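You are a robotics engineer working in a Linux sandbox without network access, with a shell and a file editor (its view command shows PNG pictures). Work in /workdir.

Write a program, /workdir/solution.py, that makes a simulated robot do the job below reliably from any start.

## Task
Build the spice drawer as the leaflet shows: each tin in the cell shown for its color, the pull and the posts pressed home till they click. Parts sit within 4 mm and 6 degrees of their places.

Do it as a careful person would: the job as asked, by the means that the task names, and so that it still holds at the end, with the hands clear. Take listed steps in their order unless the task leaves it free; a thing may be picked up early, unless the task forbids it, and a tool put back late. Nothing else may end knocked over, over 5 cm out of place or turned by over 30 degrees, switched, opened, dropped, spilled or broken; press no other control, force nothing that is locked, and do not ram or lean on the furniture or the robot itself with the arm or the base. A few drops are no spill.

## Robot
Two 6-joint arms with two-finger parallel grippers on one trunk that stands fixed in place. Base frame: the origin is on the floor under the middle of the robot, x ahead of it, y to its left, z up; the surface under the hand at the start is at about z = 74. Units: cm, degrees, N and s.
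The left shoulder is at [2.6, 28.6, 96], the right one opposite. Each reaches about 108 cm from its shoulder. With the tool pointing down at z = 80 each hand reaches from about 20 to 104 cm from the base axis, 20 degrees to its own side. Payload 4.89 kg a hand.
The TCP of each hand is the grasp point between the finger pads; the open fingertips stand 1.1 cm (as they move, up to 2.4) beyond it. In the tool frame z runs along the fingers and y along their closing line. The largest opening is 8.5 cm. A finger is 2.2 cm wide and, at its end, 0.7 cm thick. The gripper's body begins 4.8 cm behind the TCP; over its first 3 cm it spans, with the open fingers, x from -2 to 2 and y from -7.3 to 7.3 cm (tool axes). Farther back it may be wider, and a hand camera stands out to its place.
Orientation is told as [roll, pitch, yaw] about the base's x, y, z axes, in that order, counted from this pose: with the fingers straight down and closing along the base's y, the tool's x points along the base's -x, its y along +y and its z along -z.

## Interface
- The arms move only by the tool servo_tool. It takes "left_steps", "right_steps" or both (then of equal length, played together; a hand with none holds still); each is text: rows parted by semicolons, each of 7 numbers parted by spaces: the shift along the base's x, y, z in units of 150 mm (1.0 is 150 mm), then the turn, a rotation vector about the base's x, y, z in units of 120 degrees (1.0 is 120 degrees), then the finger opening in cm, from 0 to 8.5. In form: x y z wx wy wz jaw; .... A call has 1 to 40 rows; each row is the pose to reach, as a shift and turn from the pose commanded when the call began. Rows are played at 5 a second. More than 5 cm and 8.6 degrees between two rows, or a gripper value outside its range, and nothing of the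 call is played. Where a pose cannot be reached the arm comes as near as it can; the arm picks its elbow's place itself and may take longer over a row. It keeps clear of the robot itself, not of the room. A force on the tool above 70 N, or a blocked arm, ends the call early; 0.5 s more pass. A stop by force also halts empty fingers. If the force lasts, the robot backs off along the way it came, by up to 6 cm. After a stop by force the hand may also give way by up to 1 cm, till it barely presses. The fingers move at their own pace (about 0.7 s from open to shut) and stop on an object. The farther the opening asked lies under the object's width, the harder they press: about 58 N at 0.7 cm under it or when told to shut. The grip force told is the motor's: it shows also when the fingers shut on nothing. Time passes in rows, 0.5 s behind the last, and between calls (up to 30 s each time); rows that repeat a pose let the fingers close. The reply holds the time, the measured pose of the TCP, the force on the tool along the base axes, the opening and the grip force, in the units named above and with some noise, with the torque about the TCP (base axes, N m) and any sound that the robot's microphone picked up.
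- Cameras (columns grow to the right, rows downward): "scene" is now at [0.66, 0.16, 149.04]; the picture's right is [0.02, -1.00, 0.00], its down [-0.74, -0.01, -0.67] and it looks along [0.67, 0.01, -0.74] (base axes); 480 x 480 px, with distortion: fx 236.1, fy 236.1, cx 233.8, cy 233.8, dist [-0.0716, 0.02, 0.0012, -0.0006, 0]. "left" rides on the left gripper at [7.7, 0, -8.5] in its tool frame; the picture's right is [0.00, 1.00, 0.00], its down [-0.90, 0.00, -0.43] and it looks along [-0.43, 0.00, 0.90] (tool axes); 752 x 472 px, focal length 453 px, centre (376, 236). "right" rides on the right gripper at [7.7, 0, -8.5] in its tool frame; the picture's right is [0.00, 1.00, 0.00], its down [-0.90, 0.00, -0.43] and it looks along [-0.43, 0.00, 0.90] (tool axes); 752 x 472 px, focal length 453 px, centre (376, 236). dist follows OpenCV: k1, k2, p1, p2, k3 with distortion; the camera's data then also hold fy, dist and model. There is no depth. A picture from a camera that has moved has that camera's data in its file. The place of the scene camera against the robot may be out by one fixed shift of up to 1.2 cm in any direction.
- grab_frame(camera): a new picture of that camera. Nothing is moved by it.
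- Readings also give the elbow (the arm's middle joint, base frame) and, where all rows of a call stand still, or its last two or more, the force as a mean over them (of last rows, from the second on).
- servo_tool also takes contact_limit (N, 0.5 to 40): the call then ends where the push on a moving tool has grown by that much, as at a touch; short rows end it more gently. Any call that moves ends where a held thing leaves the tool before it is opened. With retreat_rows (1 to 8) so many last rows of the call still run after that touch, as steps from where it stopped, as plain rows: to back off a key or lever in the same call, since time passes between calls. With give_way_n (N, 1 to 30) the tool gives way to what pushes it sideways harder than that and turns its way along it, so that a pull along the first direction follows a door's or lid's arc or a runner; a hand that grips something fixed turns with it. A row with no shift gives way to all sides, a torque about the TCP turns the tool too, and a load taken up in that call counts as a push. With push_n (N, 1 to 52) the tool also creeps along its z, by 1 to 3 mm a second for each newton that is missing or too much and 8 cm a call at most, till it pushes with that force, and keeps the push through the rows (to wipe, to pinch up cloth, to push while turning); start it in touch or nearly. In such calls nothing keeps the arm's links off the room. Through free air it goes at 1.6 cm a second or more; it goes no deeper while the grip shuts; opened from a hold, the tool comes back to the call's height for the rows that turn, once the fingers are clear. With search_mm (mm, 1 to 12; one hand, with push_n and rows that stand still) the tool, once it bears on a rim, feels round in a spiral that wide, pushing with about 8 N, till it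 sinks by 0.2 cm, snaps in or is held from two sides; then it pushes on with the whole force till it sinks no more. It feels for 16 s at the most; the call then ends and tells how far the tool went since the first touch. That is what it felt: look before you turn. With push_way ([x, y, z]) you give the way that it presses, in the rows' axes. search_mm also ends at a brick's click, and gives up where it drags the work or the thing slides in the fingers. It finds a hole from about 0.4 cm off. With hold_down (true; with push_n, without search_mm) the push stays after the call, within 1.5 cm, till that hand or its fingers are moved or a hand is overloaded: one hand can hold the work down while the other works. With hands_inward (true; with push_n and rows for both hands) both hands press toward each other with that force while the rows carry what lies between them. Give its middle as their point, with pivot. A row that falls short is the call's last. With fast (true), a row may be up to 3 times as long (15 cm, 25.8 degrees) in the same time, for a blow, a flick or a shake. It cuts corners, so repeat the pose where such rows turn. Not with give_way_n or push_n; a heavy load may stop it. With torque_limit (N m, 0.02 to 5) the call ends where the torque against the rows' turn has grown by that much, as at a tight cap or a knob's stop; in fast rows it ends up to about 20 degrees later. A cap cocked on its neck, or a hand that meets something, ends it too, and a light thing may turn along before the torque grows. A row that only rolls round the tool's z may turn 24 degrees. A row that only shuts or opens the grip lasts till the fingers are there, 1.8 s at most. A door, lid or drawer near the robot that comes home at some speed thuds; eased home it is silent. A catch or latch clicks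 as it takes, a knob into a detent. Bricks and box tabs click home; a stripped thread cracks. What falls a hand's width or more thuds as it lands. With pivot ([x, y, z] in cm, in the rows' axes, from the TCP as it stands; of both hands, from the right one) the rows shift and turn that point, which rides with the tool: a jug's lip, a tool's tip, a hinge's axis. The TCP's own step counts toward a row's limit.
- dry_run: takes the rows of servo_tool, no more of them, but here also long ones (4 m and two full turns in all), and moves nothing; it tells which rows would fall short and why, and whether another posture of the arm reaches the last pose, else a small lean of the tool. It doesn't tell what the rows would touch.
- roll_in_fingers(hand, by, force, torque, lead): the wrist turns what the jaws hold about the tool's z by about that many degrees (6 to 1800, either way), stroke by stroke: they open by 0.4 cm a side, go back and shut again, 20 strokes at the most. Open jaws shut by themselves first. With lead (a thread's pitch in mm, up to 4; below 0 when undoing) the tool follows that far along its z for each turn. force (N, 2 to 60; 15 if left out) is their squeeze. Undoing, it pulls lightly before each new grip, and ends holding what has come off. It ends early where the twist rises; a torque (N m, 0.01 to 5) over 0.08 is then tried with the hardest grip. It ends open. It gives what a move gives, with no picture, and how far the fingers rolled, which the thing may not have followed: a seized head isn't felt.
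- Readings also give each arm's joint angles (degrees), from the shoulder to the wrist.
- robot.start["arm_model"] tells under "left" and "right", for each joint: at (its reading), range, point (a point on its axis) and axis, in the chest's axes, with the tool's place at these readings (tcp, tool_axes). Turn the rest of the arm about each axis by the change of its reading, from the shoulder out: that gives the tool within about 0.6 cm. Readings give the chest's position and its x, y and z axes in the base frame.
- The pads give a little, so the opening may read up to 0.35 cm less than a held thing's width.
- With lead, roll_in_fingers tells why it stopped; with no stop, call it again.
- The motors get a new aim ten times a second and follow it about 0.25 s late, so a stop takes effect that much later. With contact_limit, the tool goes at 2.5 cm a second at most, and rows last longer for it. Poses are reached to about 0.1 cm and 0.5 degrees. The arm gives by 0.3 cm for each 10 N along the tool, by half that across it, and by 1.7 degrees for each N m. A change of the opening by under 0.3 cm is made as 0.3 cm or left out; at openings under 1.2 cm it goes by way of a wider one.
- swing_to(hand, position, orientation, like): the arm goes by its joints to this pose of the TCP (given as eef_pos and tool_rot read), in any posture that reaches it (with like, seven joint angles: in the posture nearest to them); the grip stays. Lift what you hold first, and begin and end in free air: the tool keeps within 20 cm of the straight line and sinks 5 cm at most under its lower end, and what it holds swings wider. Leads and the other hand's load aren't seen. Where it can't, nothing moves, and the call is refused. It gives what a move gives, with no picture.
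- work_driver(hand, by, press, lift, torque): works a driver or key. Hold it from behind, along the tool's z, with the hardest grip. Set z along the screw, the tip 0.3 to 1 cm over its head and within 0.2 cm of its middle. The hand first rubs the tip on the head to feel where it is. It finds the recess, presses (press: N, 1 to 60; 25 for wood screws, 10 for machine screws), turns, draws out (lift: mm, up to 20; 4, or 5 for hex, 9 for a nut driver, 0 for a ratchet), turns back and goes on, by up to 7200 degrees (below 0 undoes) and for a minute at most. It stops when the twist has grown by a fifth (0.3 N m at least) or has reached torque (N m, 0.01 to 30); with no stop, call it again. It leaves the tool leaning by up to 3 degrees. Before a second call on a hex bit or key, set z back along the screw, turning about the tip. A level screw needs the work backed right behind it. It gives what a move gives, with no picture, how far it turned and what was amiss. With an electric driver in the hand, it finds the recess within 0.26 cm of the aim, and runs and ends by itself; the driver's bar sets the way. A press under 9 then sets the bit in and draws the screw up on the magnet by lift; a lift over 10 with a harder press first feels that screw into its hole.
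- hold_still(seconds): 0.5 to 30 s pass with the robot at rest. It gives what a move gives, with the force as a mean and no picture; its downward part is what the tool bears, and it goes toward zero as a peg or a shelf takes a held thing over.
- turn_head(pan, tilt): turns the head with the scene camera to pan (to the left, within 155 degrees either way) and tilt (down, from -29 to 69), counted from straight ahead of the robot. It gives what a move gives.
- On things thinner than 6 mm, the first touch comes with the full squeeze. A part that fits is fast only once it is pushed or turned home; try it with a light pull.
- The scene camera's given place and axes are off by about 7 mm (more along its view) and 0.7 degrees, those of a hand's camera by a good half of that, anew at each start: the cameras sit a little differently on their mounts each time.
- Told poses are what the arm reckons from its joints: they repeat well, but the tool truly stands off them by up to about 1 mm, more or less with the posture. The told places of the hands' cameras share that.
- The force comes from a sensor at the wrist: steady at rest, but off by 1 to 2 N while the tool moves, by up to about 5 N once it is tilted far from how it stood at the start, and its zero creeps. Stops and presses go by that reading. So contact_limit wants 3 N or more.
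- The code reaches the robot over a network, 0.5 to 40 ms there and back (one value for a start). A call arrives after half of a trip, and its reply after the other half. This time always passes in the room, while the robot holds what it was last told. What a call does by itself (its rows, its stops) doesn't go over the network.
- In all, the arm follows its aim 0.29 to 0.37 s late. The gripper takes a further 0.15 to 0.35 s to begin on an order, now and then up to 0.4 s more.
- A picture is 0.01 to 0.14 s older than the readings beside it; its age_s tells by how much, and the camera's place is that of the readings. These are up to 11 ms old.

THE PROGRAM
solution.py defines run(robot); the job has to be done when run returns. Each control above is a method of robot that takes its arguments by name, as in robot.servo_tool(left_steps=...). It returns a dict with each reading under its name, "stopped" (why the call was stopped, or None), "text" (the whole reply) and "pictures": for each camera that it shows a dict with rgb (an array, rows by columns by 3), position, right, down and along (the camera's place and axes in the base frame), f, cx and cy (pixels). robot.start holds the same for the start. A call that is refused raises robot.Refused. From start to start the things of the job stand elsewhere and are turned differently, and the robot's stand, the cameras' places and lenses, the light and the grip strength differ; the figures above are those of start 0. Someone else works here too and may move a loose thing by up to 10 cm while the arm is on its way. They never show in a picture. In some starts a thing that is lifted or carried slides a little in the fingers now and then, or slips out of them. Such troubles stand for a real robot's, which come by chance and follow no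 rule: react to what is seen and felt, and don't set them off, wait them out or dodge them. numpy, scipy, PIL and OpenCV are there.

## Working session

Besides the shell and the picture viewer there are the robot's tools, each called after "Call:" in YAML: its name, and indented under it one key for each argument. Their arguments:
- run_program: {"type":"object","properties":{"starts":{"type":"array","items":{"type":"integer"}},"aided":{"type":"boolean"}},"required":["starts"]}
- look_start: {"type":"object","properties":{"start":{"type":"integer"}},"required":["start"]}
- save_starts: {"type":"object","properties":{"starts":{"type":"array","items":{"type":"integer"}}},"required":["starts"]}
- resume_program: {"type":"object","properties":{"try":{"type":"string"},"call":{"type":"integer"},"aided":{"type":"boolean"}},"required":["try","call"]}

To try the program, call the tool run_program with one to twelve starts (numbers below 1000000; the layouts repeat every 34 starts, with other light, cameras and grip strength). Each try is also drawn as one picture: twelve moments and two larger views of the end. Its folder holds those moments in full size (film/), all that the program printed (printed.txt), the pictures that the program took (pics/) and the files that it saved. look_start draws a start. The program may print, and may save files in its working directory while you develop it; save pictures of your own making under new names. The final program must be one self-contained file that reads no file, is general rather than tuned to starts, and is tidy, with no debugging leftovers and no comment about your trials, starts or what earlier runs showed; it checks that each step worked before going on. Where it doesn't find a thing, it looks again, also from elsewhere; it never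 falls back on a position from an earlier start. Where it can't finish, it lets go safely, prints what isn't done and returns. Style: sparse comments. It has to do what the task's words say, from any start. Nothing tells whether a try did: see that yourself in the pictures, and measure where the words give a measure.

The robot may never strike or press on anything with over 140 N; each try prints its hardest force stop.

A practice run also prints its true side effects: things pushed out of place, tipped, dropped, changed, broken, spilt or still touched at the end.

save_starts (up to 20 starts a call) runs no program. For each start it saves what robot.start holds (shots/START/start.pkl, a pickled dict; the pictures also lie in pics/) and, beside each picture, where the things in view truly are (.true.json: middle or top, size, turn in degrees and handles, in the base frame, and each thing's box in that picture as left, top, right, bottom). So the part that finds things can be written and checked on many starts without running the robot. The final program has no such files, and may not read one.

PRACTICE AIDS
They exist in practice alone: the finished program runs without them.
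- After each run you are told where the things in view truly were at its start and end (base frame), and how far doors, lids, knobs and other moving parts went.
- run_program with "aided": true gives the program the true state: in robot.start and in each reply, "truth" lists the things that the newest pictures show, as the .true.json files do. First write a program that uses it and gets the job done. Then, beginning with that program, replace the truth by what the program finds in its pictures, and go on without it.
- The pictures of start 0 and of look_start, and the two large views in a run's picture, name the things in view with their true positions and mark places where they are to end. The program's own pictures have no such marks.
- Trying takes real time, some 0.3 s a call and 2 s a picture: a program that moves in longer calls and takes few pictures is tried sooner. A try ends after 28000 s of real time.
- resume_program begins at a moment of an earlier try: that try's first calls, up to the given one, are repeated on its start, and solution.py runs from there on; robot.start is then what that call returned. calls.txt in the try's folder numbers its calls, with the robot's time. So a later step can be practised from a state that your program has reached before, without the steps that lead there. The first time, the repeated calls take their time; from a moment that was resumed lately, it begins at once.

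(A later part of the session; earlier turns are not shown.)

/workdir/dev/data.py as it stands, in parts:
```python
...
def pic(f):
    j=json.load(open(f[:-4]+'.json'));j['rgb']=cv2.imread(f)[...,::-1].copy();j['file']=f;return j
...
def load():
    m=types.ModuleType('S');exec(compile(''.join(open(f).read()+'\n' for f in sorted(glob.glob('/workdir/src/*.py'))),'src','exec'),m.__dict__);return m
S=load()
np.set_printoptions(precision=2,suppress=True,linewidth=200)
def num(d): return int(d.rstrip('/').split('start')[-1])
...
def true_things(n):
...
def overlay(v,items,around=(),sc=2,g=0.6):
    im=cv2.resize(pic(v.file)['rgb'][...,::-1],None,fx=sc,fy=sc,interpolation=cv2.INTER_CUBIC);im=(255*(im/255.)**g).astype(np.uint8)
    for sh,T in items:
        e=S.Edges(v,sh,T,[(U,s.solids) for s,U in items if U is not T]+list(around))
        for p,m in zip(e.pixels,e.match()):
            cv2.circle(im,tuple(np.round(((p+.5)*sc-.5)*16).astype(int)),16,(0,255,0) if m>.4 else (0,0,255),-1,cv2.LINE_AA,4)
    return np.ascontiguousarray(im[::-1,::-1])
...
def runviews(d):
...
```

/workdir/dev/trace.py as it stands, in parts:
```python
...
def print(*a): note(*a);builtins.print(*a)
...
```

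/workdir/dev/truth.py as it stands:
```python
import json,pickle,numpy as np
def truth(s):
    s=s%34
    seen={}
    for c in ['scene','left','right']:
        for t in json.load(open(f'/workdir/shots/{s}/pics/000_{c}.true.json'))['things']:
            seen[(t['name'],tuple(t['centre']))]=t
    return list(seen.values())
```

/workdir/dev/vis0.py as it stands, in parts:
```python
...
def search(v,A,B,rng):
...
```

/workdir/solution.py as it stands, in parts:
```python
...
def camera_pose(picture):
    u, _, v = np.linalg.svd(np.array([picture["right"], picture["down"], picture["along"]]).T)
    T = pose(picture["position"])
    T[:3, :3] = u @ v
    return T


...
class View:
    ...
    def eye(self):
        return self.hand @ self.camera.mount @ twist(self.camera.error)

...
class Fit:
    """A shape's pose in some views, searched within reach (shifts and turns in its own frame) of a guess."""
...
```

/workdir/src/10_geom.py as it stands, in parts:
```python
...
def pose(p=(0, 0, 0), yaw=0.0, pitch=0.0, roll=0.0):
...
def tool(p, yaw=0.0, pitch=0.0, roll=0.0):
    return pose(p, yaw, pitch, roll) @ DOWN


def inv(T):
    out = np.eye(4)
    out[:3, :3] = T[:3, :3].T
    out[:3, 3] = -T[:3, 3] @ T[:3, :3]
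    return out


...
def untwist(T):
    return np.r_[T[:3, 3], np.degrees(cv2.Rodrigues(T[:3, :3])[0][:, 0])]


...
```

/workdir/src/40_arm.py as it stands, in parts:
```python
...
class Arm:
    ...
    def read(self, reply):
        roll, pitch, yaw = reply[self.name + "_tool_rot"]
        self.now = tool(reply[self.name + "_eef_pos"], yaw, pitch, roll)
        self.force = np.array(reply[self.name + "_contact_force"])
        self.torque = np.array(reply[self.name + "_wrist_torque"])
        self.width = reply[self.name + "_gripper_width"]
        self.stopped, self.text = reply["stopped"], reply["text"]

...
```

```bash
cd /workdir; for s in 4 17 19 32; do echo "### $s"; sed -n '/=====/,$p' runs/012_start$s/log.txt | grep -v '^    ~' | sed -E 's/\] \[[^]]*\] loose/] loose/; s/(box q.*\]) \[.*/\1/; s/ +/ /g' | cut -c1-170; done
```

```text
### 4
===== long divider
chose long divider right 2.2 grip [ 0. 0. -0.11] [ 0. -0. 0.] put [93.94 -0.02 -0.01] 2.2 0
sight long divider #88 q 0.76 n 97 col 0.68 [ 0.06 0.03 0. 0. -0. 0.18] [0.02 0. 0. 0. 0. 0.04]
in hand #92 q 0.46 n 40 [-0.18 0.12 0. -0.02 0.04 0.22] loose 0.55 [-0.37 0.12 -0.09 -0. 2.32 0.29]
in hand #95 q 0.63 n 41 [-0.2 0.1 -0.02 0.02 -0.03 0.34] loose 0.70 [-0.33 0.1 0.11 0. -2.51 0.34]
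box q 0.86 n 112 [ 0.06 0. -0. 0. 0. 0.01]
in hand #97 q 0.64 n 42 [-0.27 0.1 0.02 0.01 -0.04 0.3 ] loose 0.73 [-0.34 0.11 0.12 0. -2.69 0.39]
box q 0.82 n 87 [ 0.01 0.01 -0.01 0. 0. 0.02]
 off [-0.06 -0.12 -0.06 -0.01]
 load [ 0.29 -0.12] -0.7 [0.02 0.05] -0.01
 left -0.08
seated #105 q 0.74 n 110 [ 0.07 -0.03 0. 0. -0.03 0.21] [0.02 0. 0.06 0. 0.31 0.04]
===== long divider
chose long divider right 3.5 grip [-0.36 0. -0.16] [180. 15. 0.] put [-86.03 15.02 0.01] 2.2 0
sight long divider #108 q 0.70 n 92 col 0.50 [-0. 0.13 0. -0. 0. 0.49] [0.02 0. 0. 0. 0. 0.04]
in hand #112 q 0.57 n 41 [ 0.06 -0.09 0.01 -0.03 -0.01 0.08] loose 0.59 [ 0.1 -0.09 0.47 -0. 4.21 -0. ]
in hand #115 q 0.64 n 41 [ 0.07 -0.09 -0. -0.03 -0.01 0.11] loose 0.63 [ 0.05 -0.09 -0.23 -0. -2.17 0.13]
box q 0.85 n 114 [-0.15 -0.04 0.02 0. 0. 0.04]
in hand #117 q 0.67 n 41 [ 0.07 -0.1 -0.01 -0.04 0.01 0.15] loose 0.64 [ 0.09 -0.1 0.44 -0. 3.61 0.16]
box q 0.85 n 91 [ 0.02 -0. -0.02 -0. -0. -0.05]
 off [-0.08 -0.07 -0.08 -0.06]
 load [-0.1 0.01] 0.30000000000000004 [-0.04 -0.02] 0.0
 left -0.07
seated #127 q 0.75 n 87 [-0.06 0.08 0.04 -0. 0.54 0.05] [0.01 0. 0.05 0. 0.6 0.04]
===== short divider
chose short divider left 0.6 grip [-5.5 0. -0.01] [ 0. -0. 0.] put [ 3.96 -0.01 0.02] 2.2 0
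sight short divider #130 q 0.81 n 72 col 0.65 [ 0.08 -0.01 0. -0. -0. 0.07] [0.02 0. 0. 0. 0. 0.04]
in hand #134 q 0.53 n 56 [-0.02 0.1 -0.01 -0.03 -0.1 0.37] loose 0.53 [-0. 0.11 -0.12 -0. -0.03 0.36]
in hand #137 q 0.55 n 56 [-0. 0.08 0.01 -0.06 0.09 0.22] loose 0.54 [-0.03 0.09 0.17 -0. -0.09 0.28]
box q 0.74 n 85 [ 0.16 0.1 -0.05 0. -0. 0.1 ]
in hand #139 q 0.48 n 56 [-0.02 0.1 0. -0.08 -0.03 0.36] loose 0.47 [-0.05 0.11 0.12 -0. -0.16 0.44]
box q 0.74 n 85 [-0.06 0.03 -0.08 0. 0. 0.09]
 off [-0.04 -0.01 -0.04 -0.09]
 load [-0.63 -0.36] 0.29999999999999993 [ 0.09 -0.1 ] 0.04
 left 0.05
seated #149 q 0.90 n 72 [-0.13 -0.09 0.46 -0. 0.1 -0.13] [0.04 0. 0.19 0. 1.49 0.05]
===== short divider
chose short divider left 0.0 grip [-5.5 0. -0.01] [ 0. -0. 0.] put [ 4.15 -0.01 0.02] 2.2 0
sight short divider #151 q 0.83 n 68 col 0.70 [ 0.03 -0.03 -0. -0. 0. 0.16] [0.02 0. 0. 0. 0. 0.04]
in hand #155 q 0.52 n 54 [ 0.03 0.08 -0.02 -0.01 -0.08 0.24] loose 0.55 [ 0.07 0.1 -0.27 -0. 0.26 0.32]
in hand #158 q 0.53 n 54 [ 0.07 0.09 0.03 -0.07 0.13 0.23] loose 0.54 [ 0.03 0.1 0.22 -0. -0.03 0.33]
box q 0.74 n 116 [ 0.05 -0.06 0.09 0. 0. 0. ]
in hand #160 q 0.57 n 54 [ 0.03 0.14 0.03 -0.15 0.22 0.61] loose 0.53 [ 0.01 0.15 0.18 -0. 0.27 0.7 ]
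box q 0.68 n 71 [ 0.01 0.02 -0. 0. 0. -0.01]
 off [-0.02 0.04 -0.02 0.06]
 load [-0.65 0.65] 0.7 [-0.09 -0.09] 0.01
 left 0.02
seated #169 q 0.90 n 72 [-0.16 -0.03 0.63 -0. -0.4 -0.03] [0.03 0. 0.19 0. 1.44 0.04]
===== short divider
chose short divider left 0.0 grip [-5.5 0. -0.01] [ 0. -0. 0.] put [ 4.14 -0.01 0.02] 2.2 0
sight short divider #171 q 0.80 n 73 col 0.66 [ 0.07 -0.05 -0. -0. 0. 0.19] [0.02 0.01 0. 0. 0. 0.04]
in hand #175 q 0.77 n 29 [ 0.04 0.02 0.01 -0.08 0.13 -0.16] loose 0.79 [ 0.04 0.02 -0.02 -0. 0.47 -0.15]
in hand #178 q 0.49 n 56 [ 0.03 0.09 0.02 -0.13 0.16 0.25] loose 0.50 [-0. 0.09 0.19 -0. 0.31 0.32]
box q 0.75 n 87 [ 0.04 -0.02 -0.08 0. 0. 0.02]
in hand #180 q 0.50 n 56 [-0. 0.1 0. -0.09 -0.08 0.36] loose 0.49 [-0.03 0.1 0.1 -0. -0.53 0.38]
box q 0.73 n 79 [-0.01 -0. 0.02 0. -0. -0.02]
 off [ 0.03 0.06 0.03 -0.01]
 load [0.31 0.08] 0.10000000000000003 [0.05 0.06] 0.07
 left 0.0
seated #189 q 0.91 n 72 [-0.13 -0.02 0.53 -0. -0.51 -0.03] [0.03 0. 0.19 0. 1.46 0.04]
===== front
chose front left 0.1 grip [ 0. 0. -1.01] [ 0. -0. 0.] put [-175.86 0.01 -0.02] 3.4000000000000004 0
sight front #192 q 0.86 n 65 col 0.78 [-0.1 0.06 0. 0. -0. 0.32] [0.01 0. 0. 0. 0. 0.05]
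in hand #196 q 0.85 n 21 [ 0.24 0.06 0.05 0.01 0.06 -0.06] loose 0.85 [ 0.23 0.06 0.13 0. -0.73 0.02]
in hand #199 q 0.54 n 20 [ 0.1 0.11 0. -0. 0. -0.02] loose 0.82 [ 0.23 0.07 -0.39 -0. -0.3 -0.01]
box q 0.69 n 8 [-0.07 0.18 0.01 -0. -0. 0.2 ]
in hand #201 q 0.50 n 18 [0.09 0.01 0.02 0. 0.04 0.12] loose 0.79 [ 0.23 0.08 -0.36 -0. -0.57 0.01]
box q 0.00 n 0 [0. 0. 0. 0. 0. 0.]
Not done: the box is not where it was
### 17
===== long divider
chose long divider right 1.6 grip [ 0. 0. -0.11] [ 0. -0. 0.] put [88.84 0.04 -0.03] 2.2 0
sight long divider #39 q 0.75 n 94 col 0.40 [ 0.01 0.11 -0. 0. 0. 0.24] [0.02 0. 0. 0. 0. 0.04]
in hand #43 q 0.57 n 50 [-0.23 0.11 -0.03 -0.07 -0.08 0.31] loose 0.59 [-0.24 0.12 -0.04 -0. -0.79 0.37]
in hand #46 q 0.72 n 50 [-0.24 0.11 -0.05 -0.07 -0.2 0.21] loose 0.57 [ 0.47 0.09 -0.8 0. -0.96 0.12]
box q 0.90 n 95 [-0.03 -0.06 -0.02 0. 0. -0.06]
in hand #48 q 0.70 n 50 [-0.24 0.1 -0.03 -0.06 -0.21 0.14] loose 0.71 [-0.25 0.09 -0. -0. -0.86 0.07]
box q 0.88 n 73 [-0.01 0.02 -0.01 0. 0. -0.04]
 off [0. 0. 0. 0.08]
 load [-2.71 0.24] 2.6999999999999997 [ 0.03 -0.19] 0.01
 load [-0.49 -0.31] -0.4 [ 0.03 -0.02] -0.02
 left 3.57
in hand #56 q 0.52 n 49 [ 0.04 0.1 0. -0.06 -0.03 0.2 ] loose 0.69 [ 0.41 0.09 -0.43 -0. -4.11 0.17]
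box q 0.89 n 69 [-0.23 -0.03 0.01 0. 0. -0.15]
 off [-0.03 0.05 -0.03 -0. ]
 load [0.59 0.31] 0.30000000000000004 [ 0. -0.02] -0.009999999999999995
 left 3.5
Not done: the long divider would not go in
### 19
===== long divider
chose long divider right 0.1 grip [ 0. 0. -0.11] [ 0. -0. 0.] put [44.26 0.02 0.03] 2.2 0
sight long divider #54 q 0.73 n 96 col 0.72 [-0.02 -0.01 0. 0. 0. -0.22] [0.01 0.01 0. 0. 0. 0.04]
in hand #58 q 0.55 n 55 [-0.02 0.06 0.02 -0.06 0.06 -0.06] loose 0.57 [-0.03 0.06 0.04 -0. 1.18 -0.09]
in hand #61 q 0.65 n 50 [ 0.01 0.02 -0.03 -0.14 -0.12 -0.33] loose 0.71 [-0.02 0.01 -0.01 -0. -2.84 -0.29]
box q 0.82 n 96 [ 0.2 0.05 0.33 0. -0. -0.12]
in hand #63 q 0.61 n 50 [-0. 0.02 -0.02 -0.14 -0.12 -0.28] loose 0.72 [-0.01 0.02 -0.02 -0. -2.74 -0.27]
box q 0.80 n 77 [ 0.01 0. -0.01 0. 0. -0. ]
 off [0.01 0.1 0.01 0.04]
 load [0.42 0.29] 0.40000000000000013 [-0.03 0.07] 0.0
 left -0.01
seated #73 q 0.80 n 110 [ 0.01 0.03 0. 0. 0.03 -0.11] [0.02 0. 0.07 0. 0.33 0.03]
===== long divider
chose long divider right 0.1 grip [ 0. 0. -0.11] [180. -0. 0.] put [-135.86 -0.02 -0.03] 2.2 0
sight long divider #76 q 0.78 n 95 col 0.82 [ 0.03 -0.01 0. -0. 0. -0.03] [0.01 0. 0. 0. 0. 0.04]
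in hand #80 q 0.56 n 54 [-0.2 -0.06 0.02 -0.16 -0.05 0.14] loose 0.50 [ 0.7 -0.07 0.4 -0. 3. 0.19]
in hand #83 q 0.59 n 54 [-0.22 -0.05 0.01 -0.02 0.01 0.29] loose 0.66 [-0.21 -0.05 0.05 -0. 3.53 0.23]
box q 0.79 n 99 [-0.04 -0.01 0.06 -0. 0. 0.05]
in hand #85 q 0.59 n 54 [-0.2 -0.06 0.02 -0.03 -0.02 0.41] loose 0.62 [-0.21 -0.06 0.06 -0. 3.64 0.35]
box q 0.76 n 77 [-0. 0.02 -0.02 -0. -0. -0.02]
 off [-0.01 0.02 -0.01 0.08]
 load [0.48 0.93] 5.199999999999999 [-0.09 0.3 ] -0.02
 load [-2.66 -2.16] 1.2 [-0.17 0.03] 0.03
 load [0.34 0.64] 0.8999999999999999 [-0.08 0.03] 0.03
 left -0.01
seated #100 q 0.71 n 96 [ 0.31 0.31 -0.04 0. 0.27 0.3 ] [0.02 0. 0.06 0. 0.3 0.04]
===== short divider
chose short divider right 0.3 grip [-5.5 0. -0.01] [ 0. -0. 0.] put [-45.83 0.03 -0.02] 2.2 0
sight short divider #102 q 0.86 n 81 col 0.50 [ 0.02 0.01 0. 0. 0. -0.05] [0.03 0. 0. 0. 0. 0.04]
in hand #106 q 0.79 n 34 [ 0.05 0.09 0. -0.06 0.03 0.26] loose 0.79 [ 0.06 0.09 -0.03 -0. 0.11 0.33]
in hand #109 q 0.86 n 34 [0.04 0.11 0.02 0.01 0.1 0.4 ] loose 0.89 [-0.01 0.13 0.22 -0. -0.12 0.52]
box q 0.80 n 97 [-0.24 -0.33 -0.06 0. -0. 0.34]
in hand #111 q 0.79 n 34 [ 0.04 0.1 0.02 -0.01 0.12 0.38] loose 0.77 [-0.04 0.08 0.09 0. 1.18 0.18]
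box q 0.76 n 87 [-0. 0.04 -0.02 0. -0. -0.01]
 off [-0.05 -0.04 -0.05 0.02]
 load [ 2.05 -0.05] 2.1 [-0.02 -0.08] -0.019999999999999997
 load [0.42 0.71] 0.20000000000000007 [-0.17 -0.17] 0.02
 left 0.07
seated #121 q 0.93 n 72 [-0.01 -0.01 0.59 0. -1.06 0.29] [0.06 0. 0.22 0. 1.53 0.05]
===== short divider
chose short divider right 0.3 grip [ 5.5 -0. -0.01] [180. -0. 0.] put [134.5 -0.03 0.02] 2.2 0
sight short divider #124 q 0.92 n 81 col 0.68 [ 0.05 0. -0. 0. -0. 0.12] [0.02 0. 0. 0. 0. 0.04]
in hand #128 q 0.71 n 34 [-0.11 0.01 0.02 -0.07 -0.03 0.07] loose 0.81 [-0. -0.02 0.46 -0. 0.86 0.21]
in hand #131 q 0.55 n 34 [-0.11 -0. 0.01 -0.03 0.06 0.19] loose 0.64 [ 0.01 -0.03 0.47 -0. 0.77 0.26]
box q 0.82 n 158 [ 0.04 -0.02 0.07 0. 0. 0.17]
in hand #133 q 0.51 n 34 [-0.11 -0. 0.01 -0.01 -0. 0.2 ] loose 0.53 [ 0.04 -0.01 0.19 -0. -1.25 0.1 ]
box q 0.79 n 131 [-0. 0.01 -0.01 0. 0. 0.01]
 off [0.01 0.11 0.01 0.02]
 load [-0.84 -0.71] 6.3 [ 0.02 -0.16] -0.04
 load [ 1.98 -0.84] 15.4 [0.11 0.33] 0.03
 load [ 0.64 -1.2 ] 24.4 [ 0.03 -0.01] 0.0
 load [1.06 0.08] 28.8 [ 0.04 -0.07] 0.0
 load [ 4.24 -0.12] 29.1 [0.11 0.11] 0.0
 load [ 0.29 -1.55] -0.2 [-0. 0.08] 0.1
 left 2.09
in hand #149 q 0.48 n 34 [ 0.04 0. 0.01 -0.06 0. 0.03] loose 0.46 [ 0.37 -0.01 0.53 -0. 3.91 0.08]
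box q 0.82 n 132 [ 0.02 -0.02 -0.03 0. 0. 0. ]
 off [0. 0.09 0. 0.03]
 load [ 0.43 -0.28] 0.09999999999999998 [0.04 0.04] 0.01
 left 3.49
Not done: the short divider would not go in
### 32
===== long divider
chose long divider right 2.4 grip [-2.5 0. -0.11] [180. -0. 0.] put [-90.16 -0.01 0.03] 2.2 0
sight long divider #39 q 0.83 n 82 col 0.60 [ 0.15 -0.11 -0. -0. -0. -0.58] [0.02 0. 0. 0. 0. 0.04]
in hand #43 q 0.67 n 29 [-0.18 0.01 0. 0. -0.02 -0.14] loose 0.72 [-0.23 0.01 -0.07 0. -1.18 -0.11]
in hand #46 q 0.69 n 29 [-0.18 0.02 -0.01 -0. 0.01 -0.19] loose 0.70 [-0.24 0.01 -0.1 -0. 0.27 -0.19]
box q 0.91 n 109 [-0.01 -0.04 0.06 0. -0. 0.01]
in hand #48 q 0.72 n 29 [-0.18 0.02 -0.01 -0. 0.01 -0.19] loose 0.76 [-0.53 0.01 -0.43 0. -4.26 -0.06]
box q 0.88 n 89 [-0.01 -0.03 -0.03 0. -0. -0.01]
 off [-0.04 -0.06 -0.03 -0.07]
 load [-1.1 1.2] 8.0 [0.14 0.05] -0.01
 load [-1.9 0.4] 14.0 [0.13 0. ] 0.030000000000000002
 load [ 0.3 -0.7] 20.5 [0.06 0.08] 0.16
 load [ 2.31 -2.19] 26.1 [-0.04 -0.07] 0.039999999999999994
 load [ 1.71 -2. ] 33.7 [-0.03 0.05] -0.02
 load [ 0.71 -2.6 ] 39.5 [ 0.02 -0.15] 0.009999999999999998
in hand #63 q 0.72 n 31 [-0.2 0.02 0. -0.01 0.01 -0.12] loose 0.73 [-0.27 0.02 -0.09 -0. -0.19 -0.13]
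box q 0.86 n 82 [ 0.02 0.01 0.01 0. -0. 0.03]
 off [-0.04 -0.01 -0.04 -0.09]
 load [-0.2 0.8] 7.3999999999999995 [0.13 0.22] 0.01
 load [-1.1 0.7] 12.299999999999999 [0.07 0.12] -0.03
 load [-0.6 -1.3] 16.400000000000002 [0.04 0.25] 0.03
 load [ 1.5 -1.7] 4.0 [ 0.05 -0.49] 0.0
 load [ 4.4 -0.79] 1.7999999999999998 [ 0.09 -0.16] 0.0
 load [ 0.5 -0.5] 0.19999999999999996 [0.06 0.06] 0.02
 left 2.18
Not done: the long divider would not go in
```

```bash
cd /workdir; sed -n '/~4[5-9] /p;/~5[0-4] /p' runs/012_start32/log.txt | cut -c1-150; cd dev; cat > t_ih.py <<'E'
from data import *
ims=[]
for s,n,sh in ((32,48,S.LONG),(17,48,S.LONG),(19,133,S.SHORT),(4,199,S.FRONT)):
    V=runviews(f'/workdir/runs/012_start{s}');v=V[n]
    B=[T for h,T in true_things(s) if h is S.BOX][0]
    g={32:S.pose(yaw=180)@S.tool((2.5,0,-.11)),17:S.tool((0,0,-.11)),19:S.tool((-5.5,0,0)),4:S.tool((0,0,-1))}[s]
    G=v.hand@S.inv(g);G=S.Fit(sh,G,[v],(.3,.2,.05,0,.1,.5)).pose
    f=S.Fit(S.BOX,B,[v],(.8,.8,.3,0,0,1.5),[(G,sh.solids)]);print(s,f.quality,f.seen,S.untwist(S.inv(B)@f.pose),S.untwist(S.inv(f.pose)@G))
    ims.append(cv2.resize(overlay(v,[(sh,G),(S.BOX,f.pose)],sc=2,g=.5),None,fx=.6,fy=.6,interpolation=cv2.INTER_AREA))
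cv2.imwrite('/workdir/tmp/v.png',np.vstack([np.hstack(ims[:2]),np.hstack(ims[2:])]))
E
python3 t_ih.py
```

```text
    ~45 t: 101.9 r [65.52  2.06 87.94] [-89.9   0.2  -0.4] e [0.07 0.37] F [-0.5  0.1 -0.2] M [-0.02 -0.07  0.  ] w 0.61  
    ~47 t: 103.3 r [65.53  2.17 86.03] [-89.9   0.2   0.2] e [0.02 0.28] F [-0.9  0.5  0.1] M [-0.07 -0.13  0.01] w 0.61  
    ~49 t: 104.5 r [65.54  2.17 86.04] [-89.9   0.2   0.2] e [0. 0.] F [-1.   0.4  0.4] M [-0.07 -0.15  0.02] w 0.61 feel 
    ~50 t: 105.8 r [65.57  2.15 85.5 ] [-89.9   0.2   0.2] e [0.36 0.  ] F [-2.1 -0.6  9. ] M [-0.18 -0.01  0.  ] w 0.61  
    ~51 t: 106.8 r [65.57  2.15 85.5 ] [-89.9   0.2   0.2] e [0. 0.] F [-2.2 -0.7  8.4] M [-0.12 -0.01  0.01] w 0.61 feel 
    ~52 t: 110.7 r [65.64  2.22 85.51] [-89.8   0.3   0.4] e [0.38 0.24] F [-1.7 -1.5 14.3] M [-0.08 -0.05  0.05] w 0.61  
    ~53 t: 111.7 r [65.64  2.22 85.51] [-89.8   0.3   0.4] e [0. 0.] F [-1.4 -1.5 14.4] M [-0.07 -0.02  0.05] w 0.61 feel 
    ~54 t: 115.6 r [65.63  2.24 85.51] [-90.    0.3   0.4] e [0.38 0.25] F [-0.1  0.9 21. ] M [-0.18 -0.07  0.18] w 0.61  
32 0.8710347108691834 89 [-0.1   0.14 -0.02  0.   -0.   -0.17] [ -0.12  -3.07   5.91   0.49  -0.43 179.98]
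17 0.8921372216789321 73 [-0.09 -0.1  -0.05 -0.   -0.   -0.2 ] [  -0.28   -3.33    5.89    0.56    0.18 -179.76]
19 0.7242246226682569 143 [-0.36 -0.3   0.02 -0.    0.    0.68] [ -0.2    0.08   5.87   0.02  -0.16 -90.09]
4 0.42949971623835564 13 [-0.1   0.21  0.05 -0.   -0.    0.25] [-15.35  -0.01  14.38   0.     0.18 -90.06]
```

View /workdir/tmp/v.png

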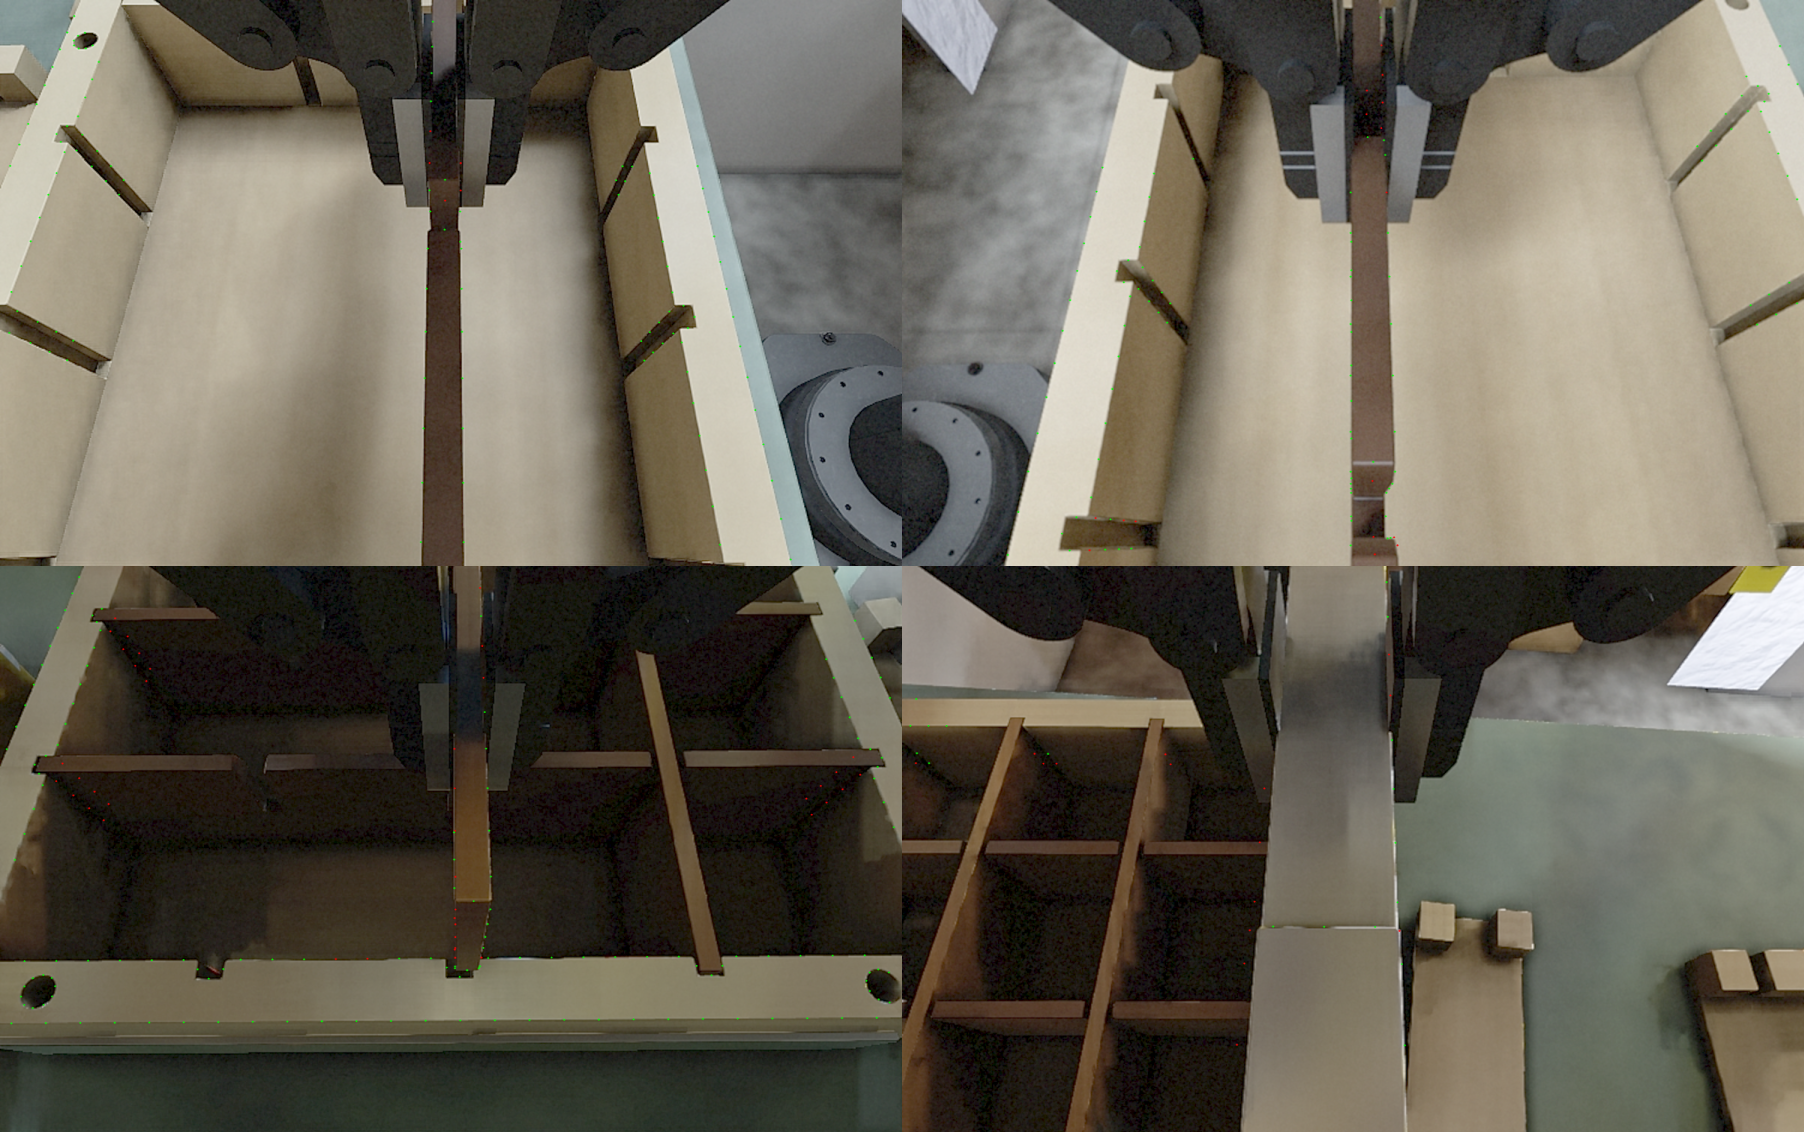

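```bash
cd /workdir/dev; cat > t_x.py <<'E'
from data import *
import re
for s in (32,17,19,4):
    d=f'/workdir/runs/012_start{s}';V=runviews(d);L=open(d+'/log.txt').read()
    for n in list(V)[-9::2]:
        m=re.search(r'~%d t: \S+ (\w) \[([^\]]*)\] \[([^\]]*)\]'%(n-1),L)
        if m:
            now=S.tool(np.array(m[2].split(),float),*map(float,m[3].split()));print(s,n,m[1],S.untwist(S.inv(now)@V[n].hand))
    print(S.untwist(V[n].camera.mount), V[n].camera.mount[:3,3])
E
python3 t_x.py; cat ../runs/012_start32/pics/000_right.json; python3 -c "
import pickle;s=pickle.load(open('/workdir/shots/32/start.pkl','rb'));print(s['right_eef_pos'],s['right_tool_rot'],s['chest position'],s['arm_model']['right']['tcp'],s['arm_model']['right']['tool_axes'])"
```

```text
32 31 r [-0.    0.07 -0.06 -0.01  0.04  0.04]
32 35 r [ 0.31 -0.08  0.08 -0.02  0.19  0.05]
32 39 r [ 0.15  0.22  0.02 -0.15  0.11 -0.04]
32 46 r [ 0.14  0.24 -0.01 -0.17  0.1  -0.04]
32 63 r [ 0.13  0.2   0.02 -0.11  0.03 -0.02]
[  7.54  -0.02  -8.48 -20.04 -20.08  88.36] [ 7.54 -0.02 -8.48]
17 31 r [-0.03 -0.03  0.01  0.04 -0.    0.06]
17 35 r [-0.23 -0.16 -0.03 -0.08  0.13 -0.02]
17 39 r [-0.26 -0.06 -0.01 -0.07  0.05 -0.03]
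17 46 r [-0.23 -0.01  0.    0.    0.08  0.  ]
17 56 r [-0.21 -0.    0.02 -0.04  0.08  0.03]
[  7.8    0.13  -8.47 -19.98 -20.05  88.33] [ 7.8   0.13 -8.47]
19 106 r [ 0.04  0.04  0.   -0.01 -0.01  0.05]
19 111 r [ 0.09  0.03 -0.03  0.14  0.02  0.01]
19 124 r [ 0.15 -0.16 -0.03  0.03 -0.11  0.03]
19 131 r [ 0.11 -0.19 -0.03 -0.03 -0.17  0.01]
19 149 r [ 0.07 -0.18  0.    0.02 -0.13  0.04]
[  7.57   0.06  -8.46 -19.96 -19.9   88.4 ] [ 7.57  0.06 -8.46]
4 171 l [-0.01 -0.03  0.02  0.02  0.04  0.01]
4 178 l [ 0.01 -0.03  0.02 -0.02 -0.03 -0.01]
4 189 l [ 0.01 -0.02  0.02  0.06  0.03  0.03]
4 196 l [ 0.29 -0.1  -0.    0.05  0.05  0.04]
4 201 l [ 0.28 -0.1   0.03  0.03  0.02  0.04]
[  7.54   0.07  -8.33 -20.03 -19.96  88.35] [ 7.54  0.07 -8.33]
{"position": [48.38, -32.4, 116.84], "right": [-0.002, 1.0, 0.0004], "down": [0.9021, 0.0016, 0.4314], "along": [0.4314, 0.0012, -0.9021], "f": 452.7, "cx": 376.0, "cy": 236.0, "age_s": 0.028}[55.91, -32.34, 108.37] [0.0, 0.0, 0.1] [0.03, -0.01, 96.0] [55.89, -32.35, 12.36] [[-1.0, -0.0019, 0.0004], [-0.0019, 1.0, 0.0008], [-0.0004, 0.0008, -1.0]]
```

```bash
cd /workdir/dev; cat > t_x.py <<'E'
from data import *
import re
M=np.eye(4);a=np.radians(25.56);M[:3,:3]=np.array([[0,1,0],[-np.cos(a),0,-np.sin(a)],[-np.sin(a),0,np.cos(a)]]).T;M[:3,3]=(7.7,0,-8.5)
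for s in (32,17,19,4):
    d=f'/workdir/runs/012_start{s}';V=runviews(d);L=open(d+'/log.txt').read();R={'l':[],'r':[]}
    for n in V:
        m=re.search(r'~%d t: \S+ (\w) \[([^\]]*)\] \[([^\]]*)\]'%(n-1),L)
        if m:
            now=S.tool(np.array(m[2].split(),float),*map(float,m[3].split()));C=S.camera_pose(pic(V[n].file))
            R[m[1]].append((now,C))
    for h,r in R.items():
        A=np.array([np.c_[np.eye(3),now[:3,:3]] for now,C in r]).reshape(-1,6)
        b=np.array([C[:3,3]-now[:3,3] for now,C in r]).ravel();x=np.linalg.lstsq(A,b,rcond=None)[0]
        b2=np.array([S.untwist(C@S.inv(now@M))[3:] for now,C in r]).ravel();y=np.linalg.lstsq(A,b2,rcond=None)[0]
        print(s,h,len(r),'base,tool shift',x.round(3),'res',(b-A@x).std().round(3),'turn',y.round(3),'res',(b2-A@y).std().round(3))
E
sed -i 's/np.set_printoptions(precision=2/np.set_printoptions(precision=3/' data.py; python3 t_x.py
```

```text
32 l 8 base,tool shift [-0.092 -0.166 -0.191  7.688  0.003 -8.491] res 0.011 turn [-0.038 -0.098 -0.036  0.003  0.079 -0.043] res 0.028
32 r 14 base,tool shift [ 0.174 -0.013  0.029  7.689 -0.001 -8.447] res 0.015 turn [-0.029 -0.107 -0.004 -0.005  0.083 -0.015] res 0.03
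17 l 8 base,tool shift [ 0.155  0.066 -0.109  7.669 -0.009 -8.427] res 0.015 turn [-0.058 -0.018 -0.016  0.029  0.073 -0.064] res 0.023
17 r 14 base,tool shift [-0.108  0.117  0.021  7.687  0.001 -8.459] res 0.016 turn [-0.051 -0.02   0.044 -0.005  0.075  0.02 ] res 0.028
19 l 4 base,tool shift [ 0.032 -0.119 -0.144  7.685 -0.014 -8.498] res 0.011 turn [-0.005  0.153  0.32  -0.083  0.074  0.328] res 0.01
19 r 39 base,tool shift [ 0.082  0.077  0.003  7.686 -0.006 -8.469] res 0.017 turn [ 0.018  0.065  0.014 -0.004  0.072  0.023] res 0.032
4 l 41 base,tool shift [ 0.14   0.043 -0.138  7.688 -0.007 -8.46 ] res 0.015 turn [ 0.02  -0.019  0.065 -0.006  0.086  0.03 ] res 0.03
4 r 25 base,tool shift [-0.09   0.109 -0.047  7.698 -0.007 -8.523] res 0.016 turn [ 0.02   0.002  0.048 -0.006  0.076  0.018] res 0.032
```

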